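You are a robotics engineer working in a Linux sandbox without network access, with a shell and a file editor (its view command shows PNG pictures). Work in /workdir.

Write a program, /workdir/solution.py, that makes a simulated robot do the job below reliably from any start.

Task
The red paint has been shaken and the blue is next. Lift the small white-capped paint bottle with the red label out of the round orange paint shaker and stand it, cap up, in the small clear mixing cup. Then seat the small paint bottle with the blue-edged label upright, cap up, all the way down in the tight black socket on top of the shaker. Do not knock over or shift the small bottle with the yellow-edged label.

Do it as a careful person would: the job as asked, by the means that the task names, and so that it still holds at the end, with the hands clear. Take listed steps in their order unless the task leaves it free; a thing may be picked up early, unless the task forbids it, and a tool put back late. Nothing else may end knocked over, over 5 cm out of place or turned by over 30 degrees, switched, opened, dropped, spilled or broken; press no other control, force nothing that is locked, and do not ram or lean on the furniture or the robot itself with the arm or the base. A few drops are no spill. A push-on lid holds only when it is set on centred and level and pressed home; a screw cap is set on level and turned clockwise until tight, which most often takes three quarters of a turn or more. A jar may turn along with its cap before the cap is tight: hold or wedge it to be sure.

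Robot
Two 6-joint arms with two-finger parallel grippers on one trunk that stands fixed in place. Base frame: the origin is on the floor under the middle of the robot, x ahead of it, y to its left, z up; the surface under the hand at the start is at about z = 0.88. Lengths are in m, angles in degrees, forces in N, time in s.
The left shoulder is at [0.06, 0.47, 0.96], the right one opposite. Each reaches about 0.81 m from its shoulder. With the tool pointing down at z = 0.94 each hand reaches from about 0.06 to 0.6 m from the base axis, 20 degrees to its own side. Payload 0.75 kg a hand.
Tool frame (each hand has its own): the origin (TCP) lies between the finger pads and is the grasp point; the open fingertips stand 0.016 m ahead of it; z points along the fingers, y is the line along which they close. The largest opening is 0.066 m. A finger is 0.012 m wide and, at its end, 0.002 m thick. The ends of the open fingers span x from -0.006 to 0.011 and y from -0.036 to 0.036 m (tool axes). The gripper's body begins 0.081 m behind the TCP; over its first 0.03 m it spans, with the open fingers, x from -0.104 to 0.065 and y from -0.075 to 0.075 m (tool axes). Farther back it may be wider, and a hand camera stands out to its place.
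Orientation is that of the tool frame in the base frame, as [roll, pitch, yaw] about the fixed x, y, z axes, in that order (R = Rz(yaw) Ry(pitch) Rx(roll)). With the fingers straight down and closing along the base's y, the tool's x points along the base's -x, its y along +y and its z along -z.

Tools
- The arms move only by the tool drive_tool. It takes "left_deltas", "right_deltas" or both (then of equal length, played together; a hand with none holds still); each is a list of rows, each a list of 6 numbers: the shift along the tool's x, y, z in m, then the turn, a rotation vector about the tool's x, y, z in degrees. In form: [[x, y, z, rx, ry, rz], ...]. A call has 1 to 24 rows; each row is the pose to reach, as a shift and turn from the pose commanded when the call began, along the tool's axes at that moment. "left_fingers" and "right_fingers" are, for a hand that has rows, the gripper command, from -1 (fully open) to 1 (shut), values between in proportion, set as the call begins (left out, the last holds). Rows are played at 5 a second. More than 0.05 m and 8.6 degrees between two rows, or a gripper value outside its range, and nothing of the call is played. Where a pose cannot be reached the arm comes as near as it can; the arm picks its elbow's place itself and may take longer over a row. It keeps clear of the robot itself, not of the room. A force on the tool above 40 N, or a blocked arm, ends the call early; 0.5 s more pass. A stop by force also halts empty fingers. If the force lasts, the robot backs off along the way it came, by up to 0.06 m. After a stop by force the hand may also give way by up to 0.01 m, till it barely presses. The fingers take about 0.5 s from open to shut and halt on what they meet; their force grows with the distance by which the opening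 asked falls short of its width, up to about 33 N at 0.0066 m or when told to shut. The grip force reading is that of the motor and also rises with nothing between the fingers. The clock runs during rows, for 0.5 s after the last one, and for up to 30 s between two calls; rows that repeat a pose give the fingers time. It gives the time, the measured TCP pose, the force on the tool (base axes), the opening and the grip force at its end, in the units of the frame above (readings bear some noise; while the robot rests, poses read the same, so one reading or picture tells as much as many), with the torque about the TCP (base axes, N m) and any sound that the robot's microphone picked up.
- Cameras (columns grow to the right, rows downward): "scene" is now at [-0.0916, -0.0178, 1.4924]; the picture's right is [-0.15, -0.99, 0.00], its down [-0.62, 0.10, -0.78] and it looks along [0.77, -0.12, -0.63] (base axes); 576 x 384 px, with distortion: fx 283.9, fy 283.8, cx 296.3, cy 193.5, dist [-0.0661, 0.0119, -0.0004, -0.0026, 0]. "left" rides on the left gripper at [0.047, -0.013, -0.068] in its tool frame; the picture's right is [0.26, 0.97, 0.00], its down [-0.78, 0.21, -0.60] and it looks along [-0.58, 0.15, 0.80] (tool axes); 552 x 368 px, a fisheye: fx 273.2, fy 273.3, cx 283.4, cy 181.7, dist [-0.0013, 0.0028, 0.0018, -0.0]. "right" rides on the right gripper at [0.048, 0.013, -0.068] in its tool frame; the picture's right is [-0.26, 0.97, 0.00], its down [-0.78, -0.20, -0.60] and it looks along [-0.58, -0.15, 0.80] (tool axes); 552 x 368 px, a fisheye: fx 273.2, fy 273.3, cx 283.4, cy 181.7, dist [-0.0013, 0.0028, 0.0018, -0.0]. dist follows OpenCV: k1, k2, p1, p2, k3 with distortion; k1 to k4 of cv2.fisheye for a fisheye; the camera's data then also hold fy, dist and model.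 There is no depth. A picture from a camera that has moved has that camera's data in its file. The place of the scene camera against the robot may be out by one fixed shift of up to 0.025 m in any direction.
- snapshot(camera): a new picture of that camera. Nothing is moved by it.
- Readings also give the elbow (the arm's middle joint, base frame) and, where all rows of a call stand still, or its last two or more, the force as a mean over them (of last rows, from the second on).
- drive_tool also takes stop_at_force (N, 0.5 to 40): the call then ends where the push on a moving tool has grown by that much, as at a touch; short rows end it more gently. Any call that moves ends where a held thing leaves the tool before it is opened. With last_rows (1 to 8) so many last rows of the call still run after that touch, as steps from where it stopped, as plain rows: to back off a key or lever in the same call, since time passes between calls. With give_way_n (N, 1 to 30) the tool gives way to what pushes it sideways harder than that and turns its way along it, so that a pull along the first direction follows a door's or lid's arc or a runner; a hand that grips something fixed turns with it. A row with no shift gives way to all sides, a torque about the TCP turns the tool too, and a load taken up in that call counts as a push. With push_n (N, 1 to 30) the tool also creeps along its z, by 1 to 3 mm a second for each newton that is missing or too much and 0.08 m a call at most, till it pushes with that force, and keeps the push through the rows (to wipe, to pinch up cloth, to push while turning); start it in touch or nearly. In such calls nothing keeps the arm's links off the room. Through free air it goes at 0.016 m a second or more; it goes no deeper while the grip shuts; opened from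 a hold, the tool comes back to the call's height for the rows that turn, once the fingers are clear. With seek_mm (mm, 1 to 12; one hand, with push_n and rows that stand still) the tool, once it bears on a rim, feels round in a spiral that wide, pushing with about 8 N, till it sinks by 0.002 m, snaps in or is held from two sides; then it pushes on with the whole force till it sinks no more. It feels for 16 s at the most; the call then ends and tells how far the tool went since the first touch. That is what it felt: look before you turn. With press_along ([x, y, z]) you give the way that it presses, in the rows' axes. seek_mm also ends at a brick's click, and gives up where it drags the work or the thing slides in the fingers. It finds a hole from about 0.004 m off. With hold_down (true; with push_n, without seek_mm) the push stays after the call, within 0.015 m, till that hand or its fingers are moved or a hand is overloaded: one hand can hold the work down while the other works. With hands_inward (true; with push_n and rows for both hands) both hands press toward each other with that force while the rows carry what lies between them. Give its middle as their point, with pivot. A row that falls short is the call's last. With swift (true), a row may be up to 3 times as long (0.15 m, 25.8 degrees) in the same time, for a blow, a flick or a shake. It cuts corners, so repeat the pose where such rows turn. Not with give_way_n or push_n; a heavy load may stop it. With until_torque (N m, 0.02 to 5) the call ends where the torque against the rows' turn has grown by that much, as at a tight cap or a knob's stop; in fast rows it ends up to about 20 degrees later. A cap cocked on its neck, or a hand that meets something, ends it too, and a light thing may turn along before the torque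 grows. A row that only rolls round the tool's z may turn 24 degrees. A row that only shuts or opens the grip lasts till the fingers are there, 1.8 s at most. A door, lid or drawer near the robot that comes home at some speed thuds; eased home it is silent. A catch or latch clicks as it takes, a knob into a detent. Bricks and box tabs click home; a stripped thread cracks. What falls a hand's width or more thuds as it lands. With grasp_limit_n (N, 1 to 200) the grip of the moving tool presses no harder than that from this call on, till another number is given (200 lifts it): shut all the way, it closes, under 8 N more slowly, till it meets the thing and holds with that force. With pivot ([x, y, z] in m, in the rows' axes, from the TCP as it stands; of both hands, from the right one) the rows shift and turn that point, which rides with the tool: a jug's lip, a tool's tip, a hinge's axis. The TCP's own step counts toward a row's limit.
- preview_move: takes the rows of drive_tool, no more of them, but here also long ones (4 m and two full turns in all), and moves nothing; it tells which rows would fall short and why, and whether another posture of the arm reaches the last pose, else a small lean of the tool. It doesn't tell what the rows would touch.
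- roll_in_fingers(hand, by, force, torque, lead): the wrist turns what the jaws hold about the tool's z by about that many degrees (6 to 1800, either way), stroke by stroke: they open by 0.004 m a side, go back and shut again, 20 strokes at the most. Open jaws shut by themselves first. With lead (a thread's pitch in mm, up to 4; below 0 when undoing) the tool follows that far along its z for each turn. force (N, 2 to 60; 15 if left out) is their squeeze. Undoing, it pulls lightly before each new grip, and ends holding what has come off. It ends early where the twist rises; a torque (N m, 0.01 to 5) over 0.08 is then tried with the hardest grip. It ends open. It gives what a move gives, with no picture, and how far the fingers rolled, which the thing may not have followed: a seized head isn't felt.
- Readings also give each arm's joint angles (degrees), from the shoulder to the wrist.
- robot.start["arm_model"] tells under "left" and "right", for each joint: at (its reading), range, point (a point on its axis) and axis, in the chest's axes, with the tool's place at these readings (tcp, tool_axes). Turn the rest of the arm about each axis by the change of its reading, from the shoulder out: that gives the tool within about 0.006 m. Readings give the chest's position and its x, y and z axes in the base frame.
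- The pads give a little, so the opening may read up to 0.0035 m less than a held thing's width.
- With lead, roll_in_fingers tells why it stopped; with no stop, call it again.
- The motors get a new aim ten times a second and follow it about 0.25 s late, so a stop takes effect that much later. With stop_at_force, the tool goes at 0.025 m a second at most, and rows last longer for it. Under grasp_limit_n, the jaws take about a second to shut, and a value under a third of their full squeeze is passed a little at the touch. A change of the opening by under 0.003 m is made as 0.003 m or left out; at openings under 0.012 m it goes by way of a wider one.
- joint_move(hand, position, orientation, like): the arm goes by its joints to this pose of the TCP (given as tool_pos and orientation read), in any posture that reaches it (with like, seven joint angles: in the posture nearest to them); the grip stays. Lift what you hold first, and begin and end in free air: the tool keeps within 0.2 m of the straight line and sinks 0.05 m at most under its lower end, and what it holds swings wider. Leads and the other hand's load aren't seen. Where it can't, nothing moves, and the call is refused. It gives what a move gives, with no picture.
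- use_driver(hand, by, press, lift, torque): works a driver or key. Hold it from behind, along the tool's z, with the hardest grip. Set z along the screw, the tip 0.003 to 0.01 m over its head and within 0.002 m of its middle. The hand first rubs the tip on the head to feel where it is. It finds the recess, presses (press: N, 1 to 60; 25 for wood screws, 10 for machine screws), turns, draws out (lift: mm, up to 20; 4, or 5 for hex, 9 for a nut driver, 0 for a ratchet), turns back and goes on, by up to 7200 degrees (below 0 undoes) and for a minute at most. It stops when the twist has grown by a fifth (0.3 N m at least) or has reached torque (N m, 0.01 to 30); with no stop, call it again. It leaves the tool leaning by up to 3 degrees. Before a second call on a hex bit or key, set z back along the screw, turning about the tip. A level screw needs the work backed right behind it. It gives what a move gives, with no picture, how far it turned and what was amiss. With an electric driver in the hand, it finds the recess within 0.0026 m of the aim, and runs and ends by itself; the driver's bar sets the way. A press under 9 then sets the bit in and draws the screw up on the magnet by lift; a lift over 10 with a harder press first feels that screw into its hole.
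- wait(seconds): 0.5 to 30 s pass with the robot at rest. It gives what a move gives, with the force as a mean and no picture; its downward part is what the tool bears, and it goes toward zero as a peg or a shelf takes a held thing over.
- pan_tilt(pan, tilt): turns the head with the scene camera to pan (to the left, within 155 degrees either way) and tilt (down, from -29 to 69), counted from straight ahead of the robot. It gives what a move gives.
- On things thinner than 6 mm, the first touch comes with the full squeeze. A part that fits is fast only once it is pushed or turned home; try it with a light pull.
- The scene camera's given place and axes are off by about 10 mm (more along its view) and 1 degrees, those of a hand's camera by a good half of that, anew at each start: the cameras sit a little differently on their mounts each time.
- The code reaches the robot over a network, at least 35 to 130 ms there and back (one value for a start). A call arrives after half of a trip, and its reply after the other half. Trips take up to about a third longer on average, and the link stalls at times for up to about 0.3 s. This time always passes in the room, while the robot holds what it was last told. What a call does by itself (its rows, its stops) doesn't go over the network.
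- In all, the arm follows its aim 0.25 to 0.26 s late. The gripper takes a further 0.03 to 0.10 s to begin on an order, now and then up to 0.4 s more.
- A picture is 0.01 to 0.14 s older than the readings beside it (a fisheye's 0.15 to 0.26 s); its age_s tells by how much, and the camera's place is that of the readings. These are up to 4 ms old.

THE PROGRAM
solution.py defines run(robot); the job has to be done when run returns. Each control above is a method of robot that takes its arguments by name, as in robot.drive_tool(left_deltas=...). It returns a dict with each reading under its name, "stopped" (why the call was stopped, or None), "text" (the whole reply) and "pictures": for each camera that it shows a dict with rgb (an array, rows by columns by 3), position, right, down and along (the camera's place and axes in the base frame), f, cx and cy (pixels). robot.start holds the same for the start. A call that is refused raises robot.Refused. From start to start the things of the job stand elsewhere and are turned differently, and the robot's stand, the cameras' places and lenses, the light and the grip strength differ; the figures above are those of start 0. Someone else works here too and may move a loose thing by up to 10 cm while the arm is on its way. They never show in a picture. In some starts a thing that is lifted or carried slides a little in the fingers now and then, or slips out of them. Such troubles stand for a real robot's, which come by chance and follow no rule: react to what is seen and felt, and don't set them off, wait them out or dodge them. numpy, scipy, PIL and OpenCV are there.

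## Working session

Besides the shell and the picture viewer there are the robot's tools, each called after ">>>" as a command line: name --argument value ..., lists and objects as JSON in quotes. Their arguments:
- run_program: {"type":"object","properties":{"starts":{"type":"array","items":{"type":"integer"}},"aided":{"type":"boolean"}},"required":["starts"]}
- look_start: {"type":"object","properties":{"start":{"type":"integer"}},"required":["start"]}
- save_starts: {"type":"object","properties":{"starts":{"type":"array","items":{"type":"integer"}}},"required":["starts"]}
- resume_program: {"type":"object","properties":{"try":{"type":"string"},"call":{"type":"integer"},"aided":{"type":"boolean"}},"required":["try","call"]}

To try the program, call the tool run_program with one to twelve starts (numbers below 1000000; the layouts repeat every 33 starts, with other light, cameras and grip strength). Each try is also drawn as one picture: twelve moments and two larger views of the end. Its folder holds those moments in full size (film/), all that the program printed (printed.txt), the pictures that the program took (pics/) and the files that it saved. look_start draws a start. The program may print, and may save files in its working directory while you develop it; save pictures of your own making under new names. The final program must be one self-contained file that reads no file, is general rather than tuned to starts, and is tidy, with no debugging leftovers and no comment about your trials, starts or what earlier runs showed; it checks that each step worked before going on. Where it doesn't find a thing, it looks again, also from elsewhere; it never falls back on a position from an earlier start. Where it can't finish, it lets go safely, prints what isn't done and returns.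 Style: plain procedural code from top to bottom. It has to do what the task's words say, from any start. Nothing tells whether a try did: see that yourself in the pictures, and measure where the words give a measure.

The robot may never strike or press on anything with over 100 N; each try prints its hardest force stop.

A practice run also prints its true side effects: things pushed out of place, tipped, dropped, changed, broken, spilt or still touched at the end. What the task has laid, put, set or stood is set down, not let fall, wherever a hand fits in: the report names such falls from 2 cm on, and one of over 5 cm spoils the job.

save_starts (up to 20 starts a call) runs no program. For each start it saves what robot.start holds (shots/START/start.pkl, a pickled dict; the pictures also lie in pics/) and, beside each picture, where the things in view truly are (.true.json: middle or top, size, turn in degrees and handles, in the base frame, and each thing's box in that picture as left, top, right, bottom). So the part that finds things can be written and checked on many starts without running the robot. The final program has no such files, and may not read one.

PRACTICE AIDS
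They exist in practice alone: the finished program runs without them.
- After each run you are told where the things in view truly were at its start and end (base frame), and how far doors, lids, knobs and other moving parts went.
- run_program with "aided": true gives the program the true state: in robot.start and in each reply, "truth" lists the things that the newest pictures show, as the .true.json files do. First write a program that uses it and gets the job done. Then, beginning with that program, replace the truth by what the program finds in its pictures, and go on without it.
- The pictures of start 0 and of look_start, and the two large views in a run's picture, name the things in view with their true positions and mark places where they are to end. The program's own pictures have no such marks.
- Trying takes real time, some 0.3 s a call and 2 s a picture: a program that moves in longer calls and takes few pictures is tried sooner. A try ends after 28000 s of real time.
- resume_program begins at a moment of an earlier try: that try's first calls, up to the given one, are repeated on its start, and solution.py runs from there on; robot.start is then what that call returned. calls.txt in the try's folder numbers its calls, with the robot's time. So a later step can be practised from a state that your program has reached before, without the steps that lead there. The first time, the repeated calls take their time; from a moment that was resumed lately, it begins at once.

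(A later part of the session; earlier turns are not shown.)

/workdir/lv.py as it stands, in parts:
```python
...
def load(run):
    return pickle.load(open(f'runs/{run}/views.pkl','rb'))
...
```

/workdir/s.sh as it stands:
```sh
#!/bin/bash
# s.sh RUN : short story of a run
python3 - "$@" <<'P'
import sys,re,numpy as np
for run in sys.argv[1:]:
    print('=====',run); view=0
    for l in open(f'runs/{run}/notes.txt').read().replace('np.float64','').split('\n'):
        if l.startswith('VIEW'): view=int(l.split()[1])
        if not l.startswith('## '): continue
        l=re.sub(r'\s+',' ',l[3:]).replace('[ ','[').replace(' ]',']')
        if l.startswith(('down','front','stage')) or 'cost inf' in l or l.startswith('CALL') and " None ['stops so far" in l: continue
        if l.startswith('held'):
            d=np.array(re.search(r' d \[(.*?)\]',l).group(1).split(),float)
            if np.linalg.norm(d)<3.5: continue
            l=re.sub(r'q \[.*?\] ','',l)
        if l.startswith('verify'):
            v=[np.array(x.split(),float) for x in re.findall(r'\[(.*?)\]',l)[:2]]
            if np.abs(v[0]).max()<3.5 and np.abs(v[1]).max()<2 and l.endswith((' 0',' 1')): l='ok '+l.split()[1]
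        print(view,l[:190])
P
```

>>> run_program --starts '[0,4,8,14,19,23]' --aided true

```text
start 0: the program ran to its end; ended at 279 s after 204 calls; force stops 0; side effects: none; picture: runs/028_start0/film.png
truly, at the start (base frame, m): paint bottle middle [0.48, -0.15, 0.988], turned 90.0 degrees; funnel cup top [0.346, -0.013, 0.884], turned -171.0 degrees; paint bottle middle [0.365, -0.15, 0.917], turned -90.0 degrees; vortex cup top [0.48, -0.15, 0.951], turned -90.0 degrees; paint bottle middle [0.365, -0.21, 0.917], turned -90.0 degrees; paint bottle cap middle [0.365, -0.21, 0.946], turned -90.0 degrees; paint bottle cap middle [0.365, -0.15, 0.946], turned -90.0 degrees; paint bottle cap middle [0.48, -0.15, 1.017], turned 90.0 degrees; soap mould pattern middle [0.39, -0.3, 0.891], turned -90.0 degrees; paint shaker cup middle [0.48, -0.15, 0.952], slid to -0.0 (shut 0.0, open 0.004); vacuum former power switch middle [0.431, -0.43, 0.93], turned to -9.0 degrees (shut -9.0, open 9.0); spray booth power switch middle [0.412, 0.205, 1.242], turned to -9.0 degrees (shut -9.0, open 9.0); paint shaker middle [0.48, -0.15, 0.911], turned -90.0 degrees; red paint can nozzle middle [0.45, 0.005, 1.07], slid to -0.0 (shut 0.0, open 0.003); desk sign blank middle [0.54, 0.4, 0.954], turned -90.0 degrees; vacuum former frame middle [0.525, -0.52, 0.999], slid to -0.0 (shut 0.0, open 0.195)
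truly, at the end (base frame, m): paint bottle middle [0.348, -0.012, 0.921], turned 111.0 degrees; funnel cup top [0.346, -0.013, 0.884], turned -171.0 degrees; paint bottle middle [0.48, -0.15, 0.988], turned 133.0 degrees; vortex cup top [0.48, -0.15, 0.951], turned -90.0 degrees; paint bottle middle [0.365, -0.21, 0.917], turned -90.0 degrees; spray booth power switch middle [0.412, 0.205, 1.242], turned to -9.0 degrees (shut -9.0, open 9.0); vacuum former power switch middle [0.431, -0.43, 0.93], turned to -9.0 degrees (shut -9.0, open 9.0); paint bottle cap middle [0.365, -0.21, 0.946], turned -90.0 degrees; soap mould pattern middle [0.39, -0.3, 0.891], turned -90.0 degrees; vacuum former frame middle [0.525, -0.52, 0.999], slid to -0.0 (shut 0.0, open 0.195); vacuum former vacuum switch middle [0.431, -0.61, 0.93], turned to -9.0 degrees (shut -9.0, open 9.0); vacuum former middle [0.57, -0.52, 1.085], turned -90.0 degrees; vacuum former clamp ring middle [0.552, -0.548, 1.006], turned to -0.0 degrees (shut 0.0, open 92.0); paint bottle cap middle [0.48, -0.15, 1.017], turned 133.0 degrees; desk sign blank middle [0.54, 0.4, 0.954], turned -90.0 degrees; styrene sheet middle [0.57, -0.52, 1.29], turned -90.0 degrees
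truly, parts that move: paint shaker cup slides from 0 (shut) to 4 (open) mm: -0 at the start, -0 to -0 on the way, -0 at the end; vacuum former power switch turns from -9 (shut) to 9 (open) degrees: -9 at the start, -9 to -9 on the way, -9 at the end; spray booth power switch turns from -9 (shut) to 9 (open) degrees: -9 at the start, -9 to -9 on the way, -9 at the end; red paint can nozzle slides from 0 (shut) to 3 (open) mm: -0 at the start, -0 to -0 on the way, -0 at the end; vacuum former frame slides from 0 (shut) to 195 (open) mm: -0 at the start, -0 to -0 on the way, -0 at the end; spray booth turntable turns from 0 (shut) to 360 (open) degrees: 0 at the start, 0 to 0 on the way, 0 at the end; vacuum former vacuum switch turns from -9 (shut) to 9 (open) degrees: -9 at the start, -9 to -9 on the way, -9 at the end; vacuum former clamp ring turns from 0 (shut) to 92 (open) degrees: -0 at the start, -0 to -0 on the way, -0 at the end
Setback: the bottle slipped out of the fingers

start 4: the program ran to its end; ended at 825 s after 280 calls; force stops 0; side effects: paint blue on the floor; paint blue/cap on the floor; picture: runs/028_start4/film.png
truly, at the start (base frame, m): paint bottle middle [0.53, -0.1, 0.988], turned 90.0 degrees; funnel cup top [0.401, 0.081, 0.884], turned -139.0 degrees; paint bottle middle [0.415, -0.1, 0.917], turned -90.0 degrees; vortex cup top [0.53, -0.1, 0.951], turned -90.0 degrees; paint bottle middle [0.415, -0.16, 0.917], turned -90.0 degrees; red paint can nozzle middle [0.5, 0.055, 1.07], slid to -0.0 (shut 0.0, open 0.003); paint bottle cap middle [0.415, -0.16, 0.946], turned -90.0 degrees; primer can nozzle middle [0.5, 0.14, 1.07], slid to -0.0 (shut 0.0, open 0.003); paint bottle cap middle [0.415, -0.1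, 0.946], turned -90.0 degrees; mixing cup middle [0.401, 0.081, 0.905], turned -139.0 degrees; spray booth power switch middle [0.463, 0.255, 1.242], turned to -9.0 degrees (shut -9.0, open 9.0); red paint can middle [0.5, 0.055, 0.97], turned -90.0 degrees; primer can middle [0.5, 0.14, 0.97], turned -90.0 degrees; paint bottle cap middle [0.53, -0.1, 1.017], turned 90.0 degrees; soap mould pattern middle [0.44, -0.25, 0.891], turned -90.0 degrees; paint shaker cup middle [0.53, -0.1, 0.952], slid to -0.0 (shut 0.0, open 0.004)
truly, at the end (base frame, m): paint bottle middle [0.402, 0.084, 0.921], turned 110.0 degrees; funnel cup top [0.401, 0.081, 0.884], turned -139.0 degrees; paint bottle middle [0.361, -0.126, 0.012], turned -76.0 degrees; vortex cup top [0.53, -0.1, 0.951], turned -90.0 degrees; paint bottle middle [0.415, -0.16, 0.917], turned -90.0 degrees; spray booth power switch middle [0.463, 0.255, 1.242], turned to -9.0 degrees (shut -9.0, open 9.0); vacuum former power switch middle [0.481, -0.38, 0.93], turned to -9.0 degrees (shut -9.0, open 9.0); vacuum former vacuum switch middle [0.481, -0.56, 0.93], turned to -9.0 degrees (shut -9.0, open 9.0); soap mould pattern middle [0.44, -0.25, 0.891], turned -90.0 degrees; paint bottle cap middle [0.415, -0.16, 0.946], turned -90.0 degrees; vacuum former frame middle [0.575, -0.47, 0.999], slid to -0.0 (shut 0.0, open 0.195); primer can nozzle middle [0.5, 0.14, 1.07], slid to -0.0 (shut 0.0, open 0.003); vacuum former clamp ring middle [0.602, -0.498, 1.006], turned to -0.0 degrees (shut 0.0, open 92.0); vacuum former middle [0.62, -0.47, 1.085], turned -90.0 degrees; paint bottle cap middle [0.402, 0.084, 0.95], turned 110.0 degrees; styrene sheet middle [0.62, -0.47, 1.29], turned -90.0 degrees
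truly, parts that move: red paint can nozzle slides from 0 (shut) to 3 (open) mm: -0 at the start, -0 to -0 on the way, -0 at the end; primer can nozzle slides from 0 (shut) to 3 (open) mm: -0 at the start, -0 to -0 on the way, -0 at the end; spray booth power switch turns from -9 (shut) to 9 (open) degrees: -9 at the start, -9 to -9 on the way, -9 at the end; paint shaker cup slides from 0 (shut) to 4 (open) mm: -0 at the start, -0 to 0.1 on the way, -0 at the end; vacuum former power switch turns from -9 (shut) to 9 (open) degrees: -9 at the start, -9 to -9 on the way, -9 at the end; vacuum former vacuum switch turns from -9 (shut) to 9 (open) degrees: -9 at the start, -9 to -9 on the way, -9 at the end; vacuum former frame slides from 0 (shut) to 195 (open) mm: -0 at the start, -0 to -0 on the way, -0 at the end; vacuum former clamp ring turns from 0 (shut) to 92 (open) degrees: -0 at the start, -0 to -0 on the way, -0 at the end
Setback: the bottle slipped out of the fingers
Setback: the blue bottle is nowhere to be seen
Setback: the blue bottle is nowhere to be seen
Setback: the blue bottle is nowhere to be seen
Setback: the blue bottle is nowhere to be seen
Not done: the blue bottle is not in the shaker.

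start 8: the program ran to its end; ended at 230 s after 157 calls; force stops 0; side effects: none; picture: runs/028_start8/film.png
truly, at the start (base frame, m): paint bottle middle [0.48, -0.1, 0.988], turned 90.0 degrees; funnel cup top [0.355, 0.035, 0.884], turned 50.0 degrees; paint bottle middle [0.365, -0.1, 0.917], turned -90.0 degrees; vortex cup top [0.48, -0.1, 0.951], turned -90.0 degrees; paint bottle middle [0.365, -0.16, 0.917], turned -90.0 degrees; red paint can nozzle middle [0.45, 0.055, 1.07], slid to -0.0 (shut 0.0, open 0.003); primer can nozzle middle [0.45, 0.14, 1.07], slid to -0.0 (shut 0.0, open 0.003); paint bottle cap middle [0.365, -0.16, 0.946], turned -90.0 degrees; red paint can middle [0.45, 0.055, 0.97], turned -90.0 degrees; paint bottle cap middle [0.365, -0.1, 0.946], turned -90.0 degrees; primer can middle [0.45, 0.14, 0.97], turned -90.0 degrees; mixing cup middle [0.355, 0.035, 0.905], turned 50.0 degrees; paint bottle cap middle [0.48, -0.1, 1.017], turned 90.0 degrees; soap mould pattern middle [0.39, -0.25, 0.891], turned -90.0 degrees; paint shaker cup middle [0.48, -0.1, 0.952], slid to -0.0 (shut 0.0, open 0.004); vacuum former power switch middle [0.431, -0.38, 0.93], turned to -9.0 degrees (shut -9.0, open 9.0)
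truly, at the end (base frame, m): paint bottle middle [0.355, 0.038, 0.921], turned 108.0 degrees; funnel cup top [0.355, 0.035, 0.884], turned 50.0 degrees; paint bottle middle [0.48, -0.1, 0.988], turned -117.0 degrees; vortex cup top [0.48, -0.1, 0.951], turned -90.0 degrees; paint bottle middle [0.365, -0.16, 0.917], turned -90.0 degrees; spray booth power switch middle [0.413, 0.255, 1.242], turned to -9.0 degrees (shut -9.0, open 9.0); vacuum former power switch middle [0.431, -0.38, 0.93], turned to -9.0 degrees (shut -9.0, open 9.0); vacuum former vacuum switch middle [0.431, -0.56, 0.93], turned to -9.0 degrees (shut -9.0, open 9.0); soap mould pattern middle [0.39, -0.25, 0.891], turned -90.0 degrees; vacuum former frame middle [0.525, -0.47, 0.999], slid to -0.0 (shut 0.0, open 0.195); paint bottle cap middle [0.365, -0.16, 0.946], turned -90.0 degrees; primer can nozzle middle [0.45, 0.14, 1.07], slid to -0.0 (shut 0.0, open 0.003); vacuum former clamp ring middle [0.552, -0.498, 1.006], turned to -0.0 degrees (shut 0.0, open 92.0); vacuum former middle [0.57, -0.47, 1.085], turned -90.0 degrees; desk sign blank middle [0.54, 0.45, 0.954], turned -90.0 degrees; styrene sheet middle [0.57, -0.47, 1.29], turned -90.0 degrees
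truly, parts that move: red paint can nozzle slides from 0 (shut) to 3 (open) mm: -0 at the start, -0 to -0 on the way, -0 at the end; primer can nozzle slides from 0 (shut) to 3 (open) mm: -0 at the start, -0 to -0 on the way, -0 at the end; paint shaker cup slides from 0 (shut) to 4 (open) mm: -0 at the start, -0 to 0.5 on the way, -0 at the end; vacuum former power switch turns from -9 (shut) to 9 (open) degrees: -9 at the start, -9 to -9 on the way, -9 at the end; vacuum former vacuum switch turns from -9 (shut) to 9 (open) degrees: -9 at the start, -9 to -9 on the way, -9 at the end; vacuum former frame slides from 0 (shut) to 195 (open) mm: -0 at the start, -0 to -0 on the way, -0 at the end; vacuum former clamp ring turns from 0 (shut) to 92 (open) degrees: -0 at the start, -0 to -0 on the way, -0 at the end; spray booth power switch turns from -9 (shut) to 9 (open) degrees: -9 at the start, -9 to -9 on the way, -9 at the end
Setback: the bottle slipped out of the fingers

start 14: the program ran to its end; ended at 307 s after 206 calls; force stops 0; side effects: none; picture: runs/028_start14/film.png
truly, at the start (base frame, m): paint bottle middle [0.53, -0.1, 0.988], turned 90.0 degrees; funnel cup top [0.42, 0.008, 0.884], turned -63.0 degrees; paint bottle middle [0.415, -0.1, 0.917], turned -90.0 degrees; vortex cup top [0.53, -0.1, 0.951], turned -90.0 degrees; paint bottle middle [0.415, -0.16, 0.917], turned -90.0 degrees; red paint can nozzle middle [0.5, 0.055, 1.07], slid to -0.0 (shut 0.0, open 0.003); paint bottle cap middle [0.415, -0.16, 0.946], turned -90.0 degrees; primer can nozzle middle [0.5, 0.14, 1.07], slid to -0.0 (shut 0.0, open 0.003); paint bottle cap middle [0.415, -0.1, 0.946], turned -90.0 degrees; spray booth power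 switch middle [0.463, 0.255, 1.242], turned to -9.0 degrees (shut -9.0, open 9.0); red paint can middle [0.5, 0.055, 0.97], turned -90.0 degrees; mixing cup middle [0.42, 0.008, 0.905], turned -63.0 degrees; primer can middle [0.5, 0.14, 0.97], turned -90.0 degrees; soap mould pattern middle [0.44, -0.25, 0.891], turned -90.0 degrees; paint bottle cap middle [0.53, -0.1, 1.017], turned 90.0 degrees; paint shaker cup middle [0.53, -0.1, 0.952], slid to -0.0 (shut 0.0, open 0.004)
truly, at the end (base frame, m): paint bottle middle [0.421, 0.012, 0.921], turned 105.0 degrees; funnel cup top [0.42, 0.008, 0.884], turned -63.0 degrees; paint bottle middle [0.53, -0.1, 0.988], turned -151.0 degrees; vortex cup top [0.53, -0.1, 0.951], turned -90.0 degrees; paint bottle middle [0.415, -0.16, 0.917], turned -90.0 degrees; spray booth power switch middle [0.463, 0.255, 1.242], turned to -9.0 degrees (shut -9.0, open 9.0); vacuum former power switch middle [0.481, -0.38, 0.93], turned to -9.0 degrees (shut -9.0, open 9.0); paint bottle cap middle [0.415, -0.16, 0.946], turned -90.0 degrees; soap mould pattern middle [0.44, -0.25, 0.891], turned -90.0 degrees; vacuum former vacuum switch middle [0.481, -0.56, 0.93], turned to -9.0 degrees (shut -9.0, open 9.0); vacuum former frame middle [0.575, -0.47, 0.999], slid to -0.0 (shut 0.0, open 0.195); primer can nozzle middle [0.5, 0.14, 1.07], slid to -0.0 (shut 0.0, open 0.003); vacuum former clamp ring middle [0.602, -0.498, 1.006], turned to -0.0 degrees (shut 0.0, open 92.0); vacuum former middle [0.62, -0.47, 1.085], turned -90.0 degrees; desk sign blank middle [0.59, 0.45, 0.954], turned -90.0 degrees; primer can middle [0.5, 0.14, 0.97], turned -90.0 degrees
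truly, parts that move: red paint can nozzle slides from 0 (shut) to 3 (open) mm: -0 at the start, -0 to -0 on the way, -0 at the end; primer can nozzle slides from 0 (shut) to 3 (open) mm: -0 at the start, -0 to -0 on the way, -0 at the end; spray booth power switch turns from -9 (shut) to 9 (open) degrees: -9 at the start, -9 to -9 on the way, -9 at the end; paint shaker cup slides from 0 (shut) to 4 (open) mm: -0 at the start, -0 to 1.8 on the way, -0 at the end; vacuum former power switch turns from -9 (shut) to 9 (open) degrees: -9 at the start, -9 to -9 on the way, -9 at the end; vacuum former vacuum switch turns from -9 (shut) to 9 (open) degrees: -9 at the start, -9 to -9 on the way, -9 at the end; vacuum former frame slides from 0 (shut) to 195 (open) mm: -0 at the start, -0 to -0 on the way, -0 at the end; vacuum former clamp ring turns from 0 (shut) to 92 (open) degrees: -0 at the start, -0 to -0 on the way, -0 at the end
Setback: the bottle slipped out of the fingers

start 19: the program ran to its end; ended at 308 s after 211 calls; force stops 0; side effects: none; picture: runs/028_start19/film.png
truly, at the start (base frame, m): paint bottle middle [0.48, -0.15, 0.988], turned 90.0 degrees; funnel cup top [0.36, -0.001, 0.884], turned 103.0 degrees; paint bottle middle [0.365, -0.15, 0.917], turned -90.0 degrees; vortex cup top [0.48, -0.15, 0.951], turned -90.0 degrees; paint bottle middle [0.365, -0.21, 0.917], turned -90.0 degrees; paint bottle cap middle [0.365, -0.21, 0.946], turned -90.0 degrees; paint bottle cap middle [0.365, -0.15, 0.946], turned -90.0 degrees; paint bottle cap middle [0.48, -0.15, 1.017], turned 90.0 degrees; soap mould pattern middle [0.39, -0.3, 0.891], turned -90.0 degrees; desk sign blank middle [0.54, 0.4, 0.955],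 turned -90.0 degrees; vacuum former power switch middle [0.431, -0.43, 0.93], turned to -9.0 degrees (shut -9.0, open 9.0); paint shaker cup middle [0.48, -0.15, 0.952], slid to -0.0 (shut 0.0, open 0.004); spray booth power switch middle [0.414, 0.205, 1.243], turned to -9.0 degrees (shut -9.0, open 9.0); spray booth turntable middle [0.54, 0.4, 0.892], turned to -0.0 degrees (shut 0.0, open 360.0); paint shaker middle [0.48, -0.15, 0.911], turned -90.0 degrees; vacuum former frame middle [0.525, -0.52, 0.999], slid to -0.0 (shut 0.0, open 0.195)
truly, at the end (base frame, m): paint bottle middle [0.362, 0.001, 0.921], turned 110.0 degrees; funnel cup top [0.36, -0.001, 0.884], turned 103.0 degrees; paint bottle middle [0.48, -0.15, 0.988], turned -52.0 degrees; vortex cup top [0.48, -0.15, 0.951], turned -90.0 degrees; paint bottle middle [0.365, -0.21, 0.917], turned -90.0 degrees; vacuum former power switch middle [0.431, -0.43, 0.93], turned to -9.0 degrees (shut -9.0, open 9.0); spray booth power switch middle [0.413, 0.205, 1.242], turned to -9.0 degrees (shut -9.0, open 9.0); paint bottle cap middle [0.365, -0.21, 0.946], turned -90.0 degrees; soap mould pattern middle [0.39, -0.3, 0.891], turned -90.0 degrees; vacuum former frame middle [0.525, -0.52, 0.999], slid to -0.0 (shut 0.0, open 0.195); vacuum former vacuum switch middle [0.431, -0.61, 0.93], turned to -9.0 degrees (shut -9.0, open 9.0); vacuum former middle [0.57, -0.52, 1.085], turned -90.0 degrees; vacuum former clamp ring middle [0.552, -0.548, 1.006], turned to -0.0 degrees (shut 0.0, open 92.0); desk sign blank middle [0.54, 0.4, 0.954], turned -90.0 degrees; paint bottle cap middle [0.48, -0.15, 1.017], turned -52.0 degrees; styrene sheet middle [0.57, -0.52, 1.29], turned -90.0 degrees
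truly, parts that move: vacuum former power switch turns from -9 (shut) to 9 (open) degrees: -9 at the start, -9 to -9 on the way, -9 at the end; paint shaker cup slides from 0 (shut) to 4 (open) mm: -0 at the start, -0 to 0.8 on the way, -0 at the end; spray booth power switch turns from -9 (shut) to 9 (open) degrees: -9 at the start, -9 to -9 on the way, -9 at the end; spray booth turntable turns from 0 (shut) to 360 (open) degrees: -0 at the start, -0 to -0 on the way, -0 at the end; vacuum former frame slides from 0 (shut) to 195 (open) mm: -0 at the start, -0 to -0 on the way, -0 at the end; vacuum former vacuum switch turns from -9 (shut) to 9 (open) degrees: -9 at the start, -9 to -9 on the way, -9 at the end; vacuum former clamp ring turns from 0 (shut) to 92 (open) degrees: -0 at the start, -0 to -0 on the way, -0 at the end; red paint can nozzle slides from 0 (shut) to 3 (open) mm: -0 at the start, -0 to -0 on the way, -0 at the end
Setback: the bottle slipped out of the fingers

start 23: the program ran to its end; ended at 216 s after 154 calls; force stops 0; side effects: none; picture: runs/028_start23/film.png
truly, at the start (base frame, m): paint bottle middle [0.48, -0.15, 0.988], turned 90.0 degrees; funnel cup top [0.347, 0.015, 0.884], turned -136.0 degrees; paint bottle middle [0.365, -0.15, 0.917], turned -90.0 degrees; vortex cup top [0.48, -0.15, 0.951], turned -90.0 degrees; paint bottle middle [0.365, -0.21, 0.917], turned -90.0 degrees; paint bottle cap middle [0.365, -0.21, 0.946], turned -90.0 degrees; paint bottle cap middle [0.365, -0.15, 0.946], turned -90.0 degrees; paint bottle cap middle [0.48, -0.15, 1.017], turned 90.0 degrees; spray booth power switch middle [0.412, 0.205, 1.242], turned to -9.0 degrees (shut -9.0, open 9.0);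 red paint can nozzle middle [0.45, 0.005, 1.07], slid to -0.0 (shut 0.0, open 0.003); paint shaker cup middle [0.48, -0.15, 0.952], slid to -0.0 (shut 0.0, open 0.004); soap mould pattern middle [0.39, -0.3, 0.891], turned -90.0 degrees; desk sign blank middle [0.54, 0.4, 0.954], turned -90.0 degrees; paint shaker middle [0.48, -0.15, 0.911], turned -90.0 degrees; vacuum former power switch middle [0.431, -0.43, 0.93], turned to -9.0 degrees (shut -9.0, open 9.0); red paint can middle [0.45, 0.005, 0.97], turned -90.0 degrees
truly, at the end (base frame, m): paint bottle middle [0.348, 0.016, 0.921], turned 112.0 degrees; funnel cup top [0.347, 0.015, 0.884], turned -136.0 degrees; paint bottle middle [0.48, -0.15, 0.988], turned -136.0 degrees; vortex cup top [0.48, -0.15, 0.951], turned -90.0 degrees; paint bottle middle [0.365, -0.21, 0.917], turned -90.0 degrees; spray booth power switch middle [0.412, 0.205, 1.242], turned to -9.0 degrees (shut -9.0, open 9.0); vacuum former power switch middle [0.431, -0.43, 0.93], turned to -9.0 degrees (shut -9.0, open 9.0); paint bottle cap middle [0.365, -0.21, 0.946], turned -90.0 degrees; soap mould pattern middle [0.39, -0.3, 0.891], turned -90.0 degrees; vacuum former frame middle [0.525, -0.52, 0.999], slid to -0.0 (shut 0.0, open 0.195); vacuum former vacuum switch middle [0.431, -0.61, 0.93], turned to -9.0 degrees (shut -9.0, open 9.0); vacuum former middle [0.57, -0.52, 1.085], turned -90.0 degrees; desk sign blank middle [0.54, 0.4, 0.954], turned -90.0 degrees; paint bottle cap middle [0.48, -0.15, 1.017], turned -136.0 degrees; vacuum former clamp ring middle [0.552, -0.548, 1.006], turned to -0.0 degrees (shut 0.0, open 92.0); styrene sheet middle [0.57, -0.52, 1.29], turned -90.0 degrees
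truly, parts that move: spray booth power switch turns from -9 (shut) to 9 (open) degrees: -9 at the start, -9 to -9 on the way, -9 at the end; red paint can nozzle slides from 0 (shut) to 3 (open) mm: -0 at the start, -0 to -0 on the way, -0 at the end; paint shaker cup slides from 0 (shut) to 4 (open) mm: -0 at the start, -0 to 0.2 on the way, -0 at the end; vacuum former power switch turns from -9 (shut) to 9 (open) degrees: -9 at the start, -9 to -9 on the way, -9 at the end; spray booth turntable turns from 0 (shut) to 360 (open) degrees: 0 at the start, 0 to 0 on the way, 0 at the end; vacuum former frame slides from 0 (shut) to 195 (open) mm: -0 at the start, -0 to -0 on the way, -0 at the end; vacuum former vacuum switch turns from -9 (shut) to 9 (open) degrees: -9 at the start, -9 to -9 on the way, -9 at the end; vacuum former clamp ring turns from 0 (shut) to 92 (open) degrees: -0 at the start, -0 to -0 on the way, -0 at the end
Setback: the bottle slipped out of the fingers
```

```bash
cd /workdir && ./s.sh 028_start4 | cut -c1-170 | sed -n '/DROP/,$p' | head -8; python3 - <<'P'
import pickle
s,calls=pickle.load(open('/workdir/runs/028_start4/calls.pkl','rb'))
last=None
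for i,(n,kw,r) in enumerate(calls,1):
    b=[t['centre'] for t in r.get('truth',[]) if t['name']=='paint bottle' and abs(t['centre'][1]+.16)>.004 and t['centre'][1]<0.05]
    if i>78 and i<115 and b!=last: print(i,n,r.get('time'),b,r.get('right_finger_gap'))
    last=b
P
```

```text
21 DROP blue [0.433 -0.103 0.953]
21 CALL 97 drive_tool 149.1 None ['heard: thud, thud']
21 TROUBLE the bottle slipped out of the fingers
33 TROUBLE the blue bottle is nowhere to be seen
44 TROUBLE the blue bottle is nowhere to be seen
55 TROUBLE the blue bottle is nowhere to be seen
67 TROUBLE the blue bottle is nowhere to be seen
92 drive_tool 143.0 [[0.414, -0.101, 0.954]] 0.016
93 drive_tool 144.0 [[0.414, -0.102, 0.954]] 0.016
95 drive_tool 147.0 [[0.435, -0.103, 0.99]] 0.016
96 drive_tool 148.0 [[0.361, -0.154, 0.89]] 0.0298
97 drive_tool 149.1 [[0.361, -0.125, 0.013]] 0.0
98 drive_tool 150.1 [[0.361, -0.126, 0.012]] 0.0
```

```bash
cd /workdir && python3 final.py && cp solution.py old/final_029.py && wc -l solution.py && grep -n -i -E "debug|truth|DROPPED|open\(|pickle|imwrite|start [0-9]" solution.py | head -20; python3 -c "import ast;ast.parse(open('/workdir/solution.py').read());print('ok')"
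```

```text
undefined set() lines 1579
unused attrs set()
1579 solution.py
580:                           bench=None, set_down=set(), dropped={}, misses=[])
799:    off, as someone may have moved it; a mere guess that isn't there is dropped.
1231:    if name in w.dropped:
1232:        yield np.r_[w.dropped.pop(name)[:2], BED], 0.2
1540:            w.dropped[arm.held.name], arm.held = held_foot(w, arm), None
ok
```

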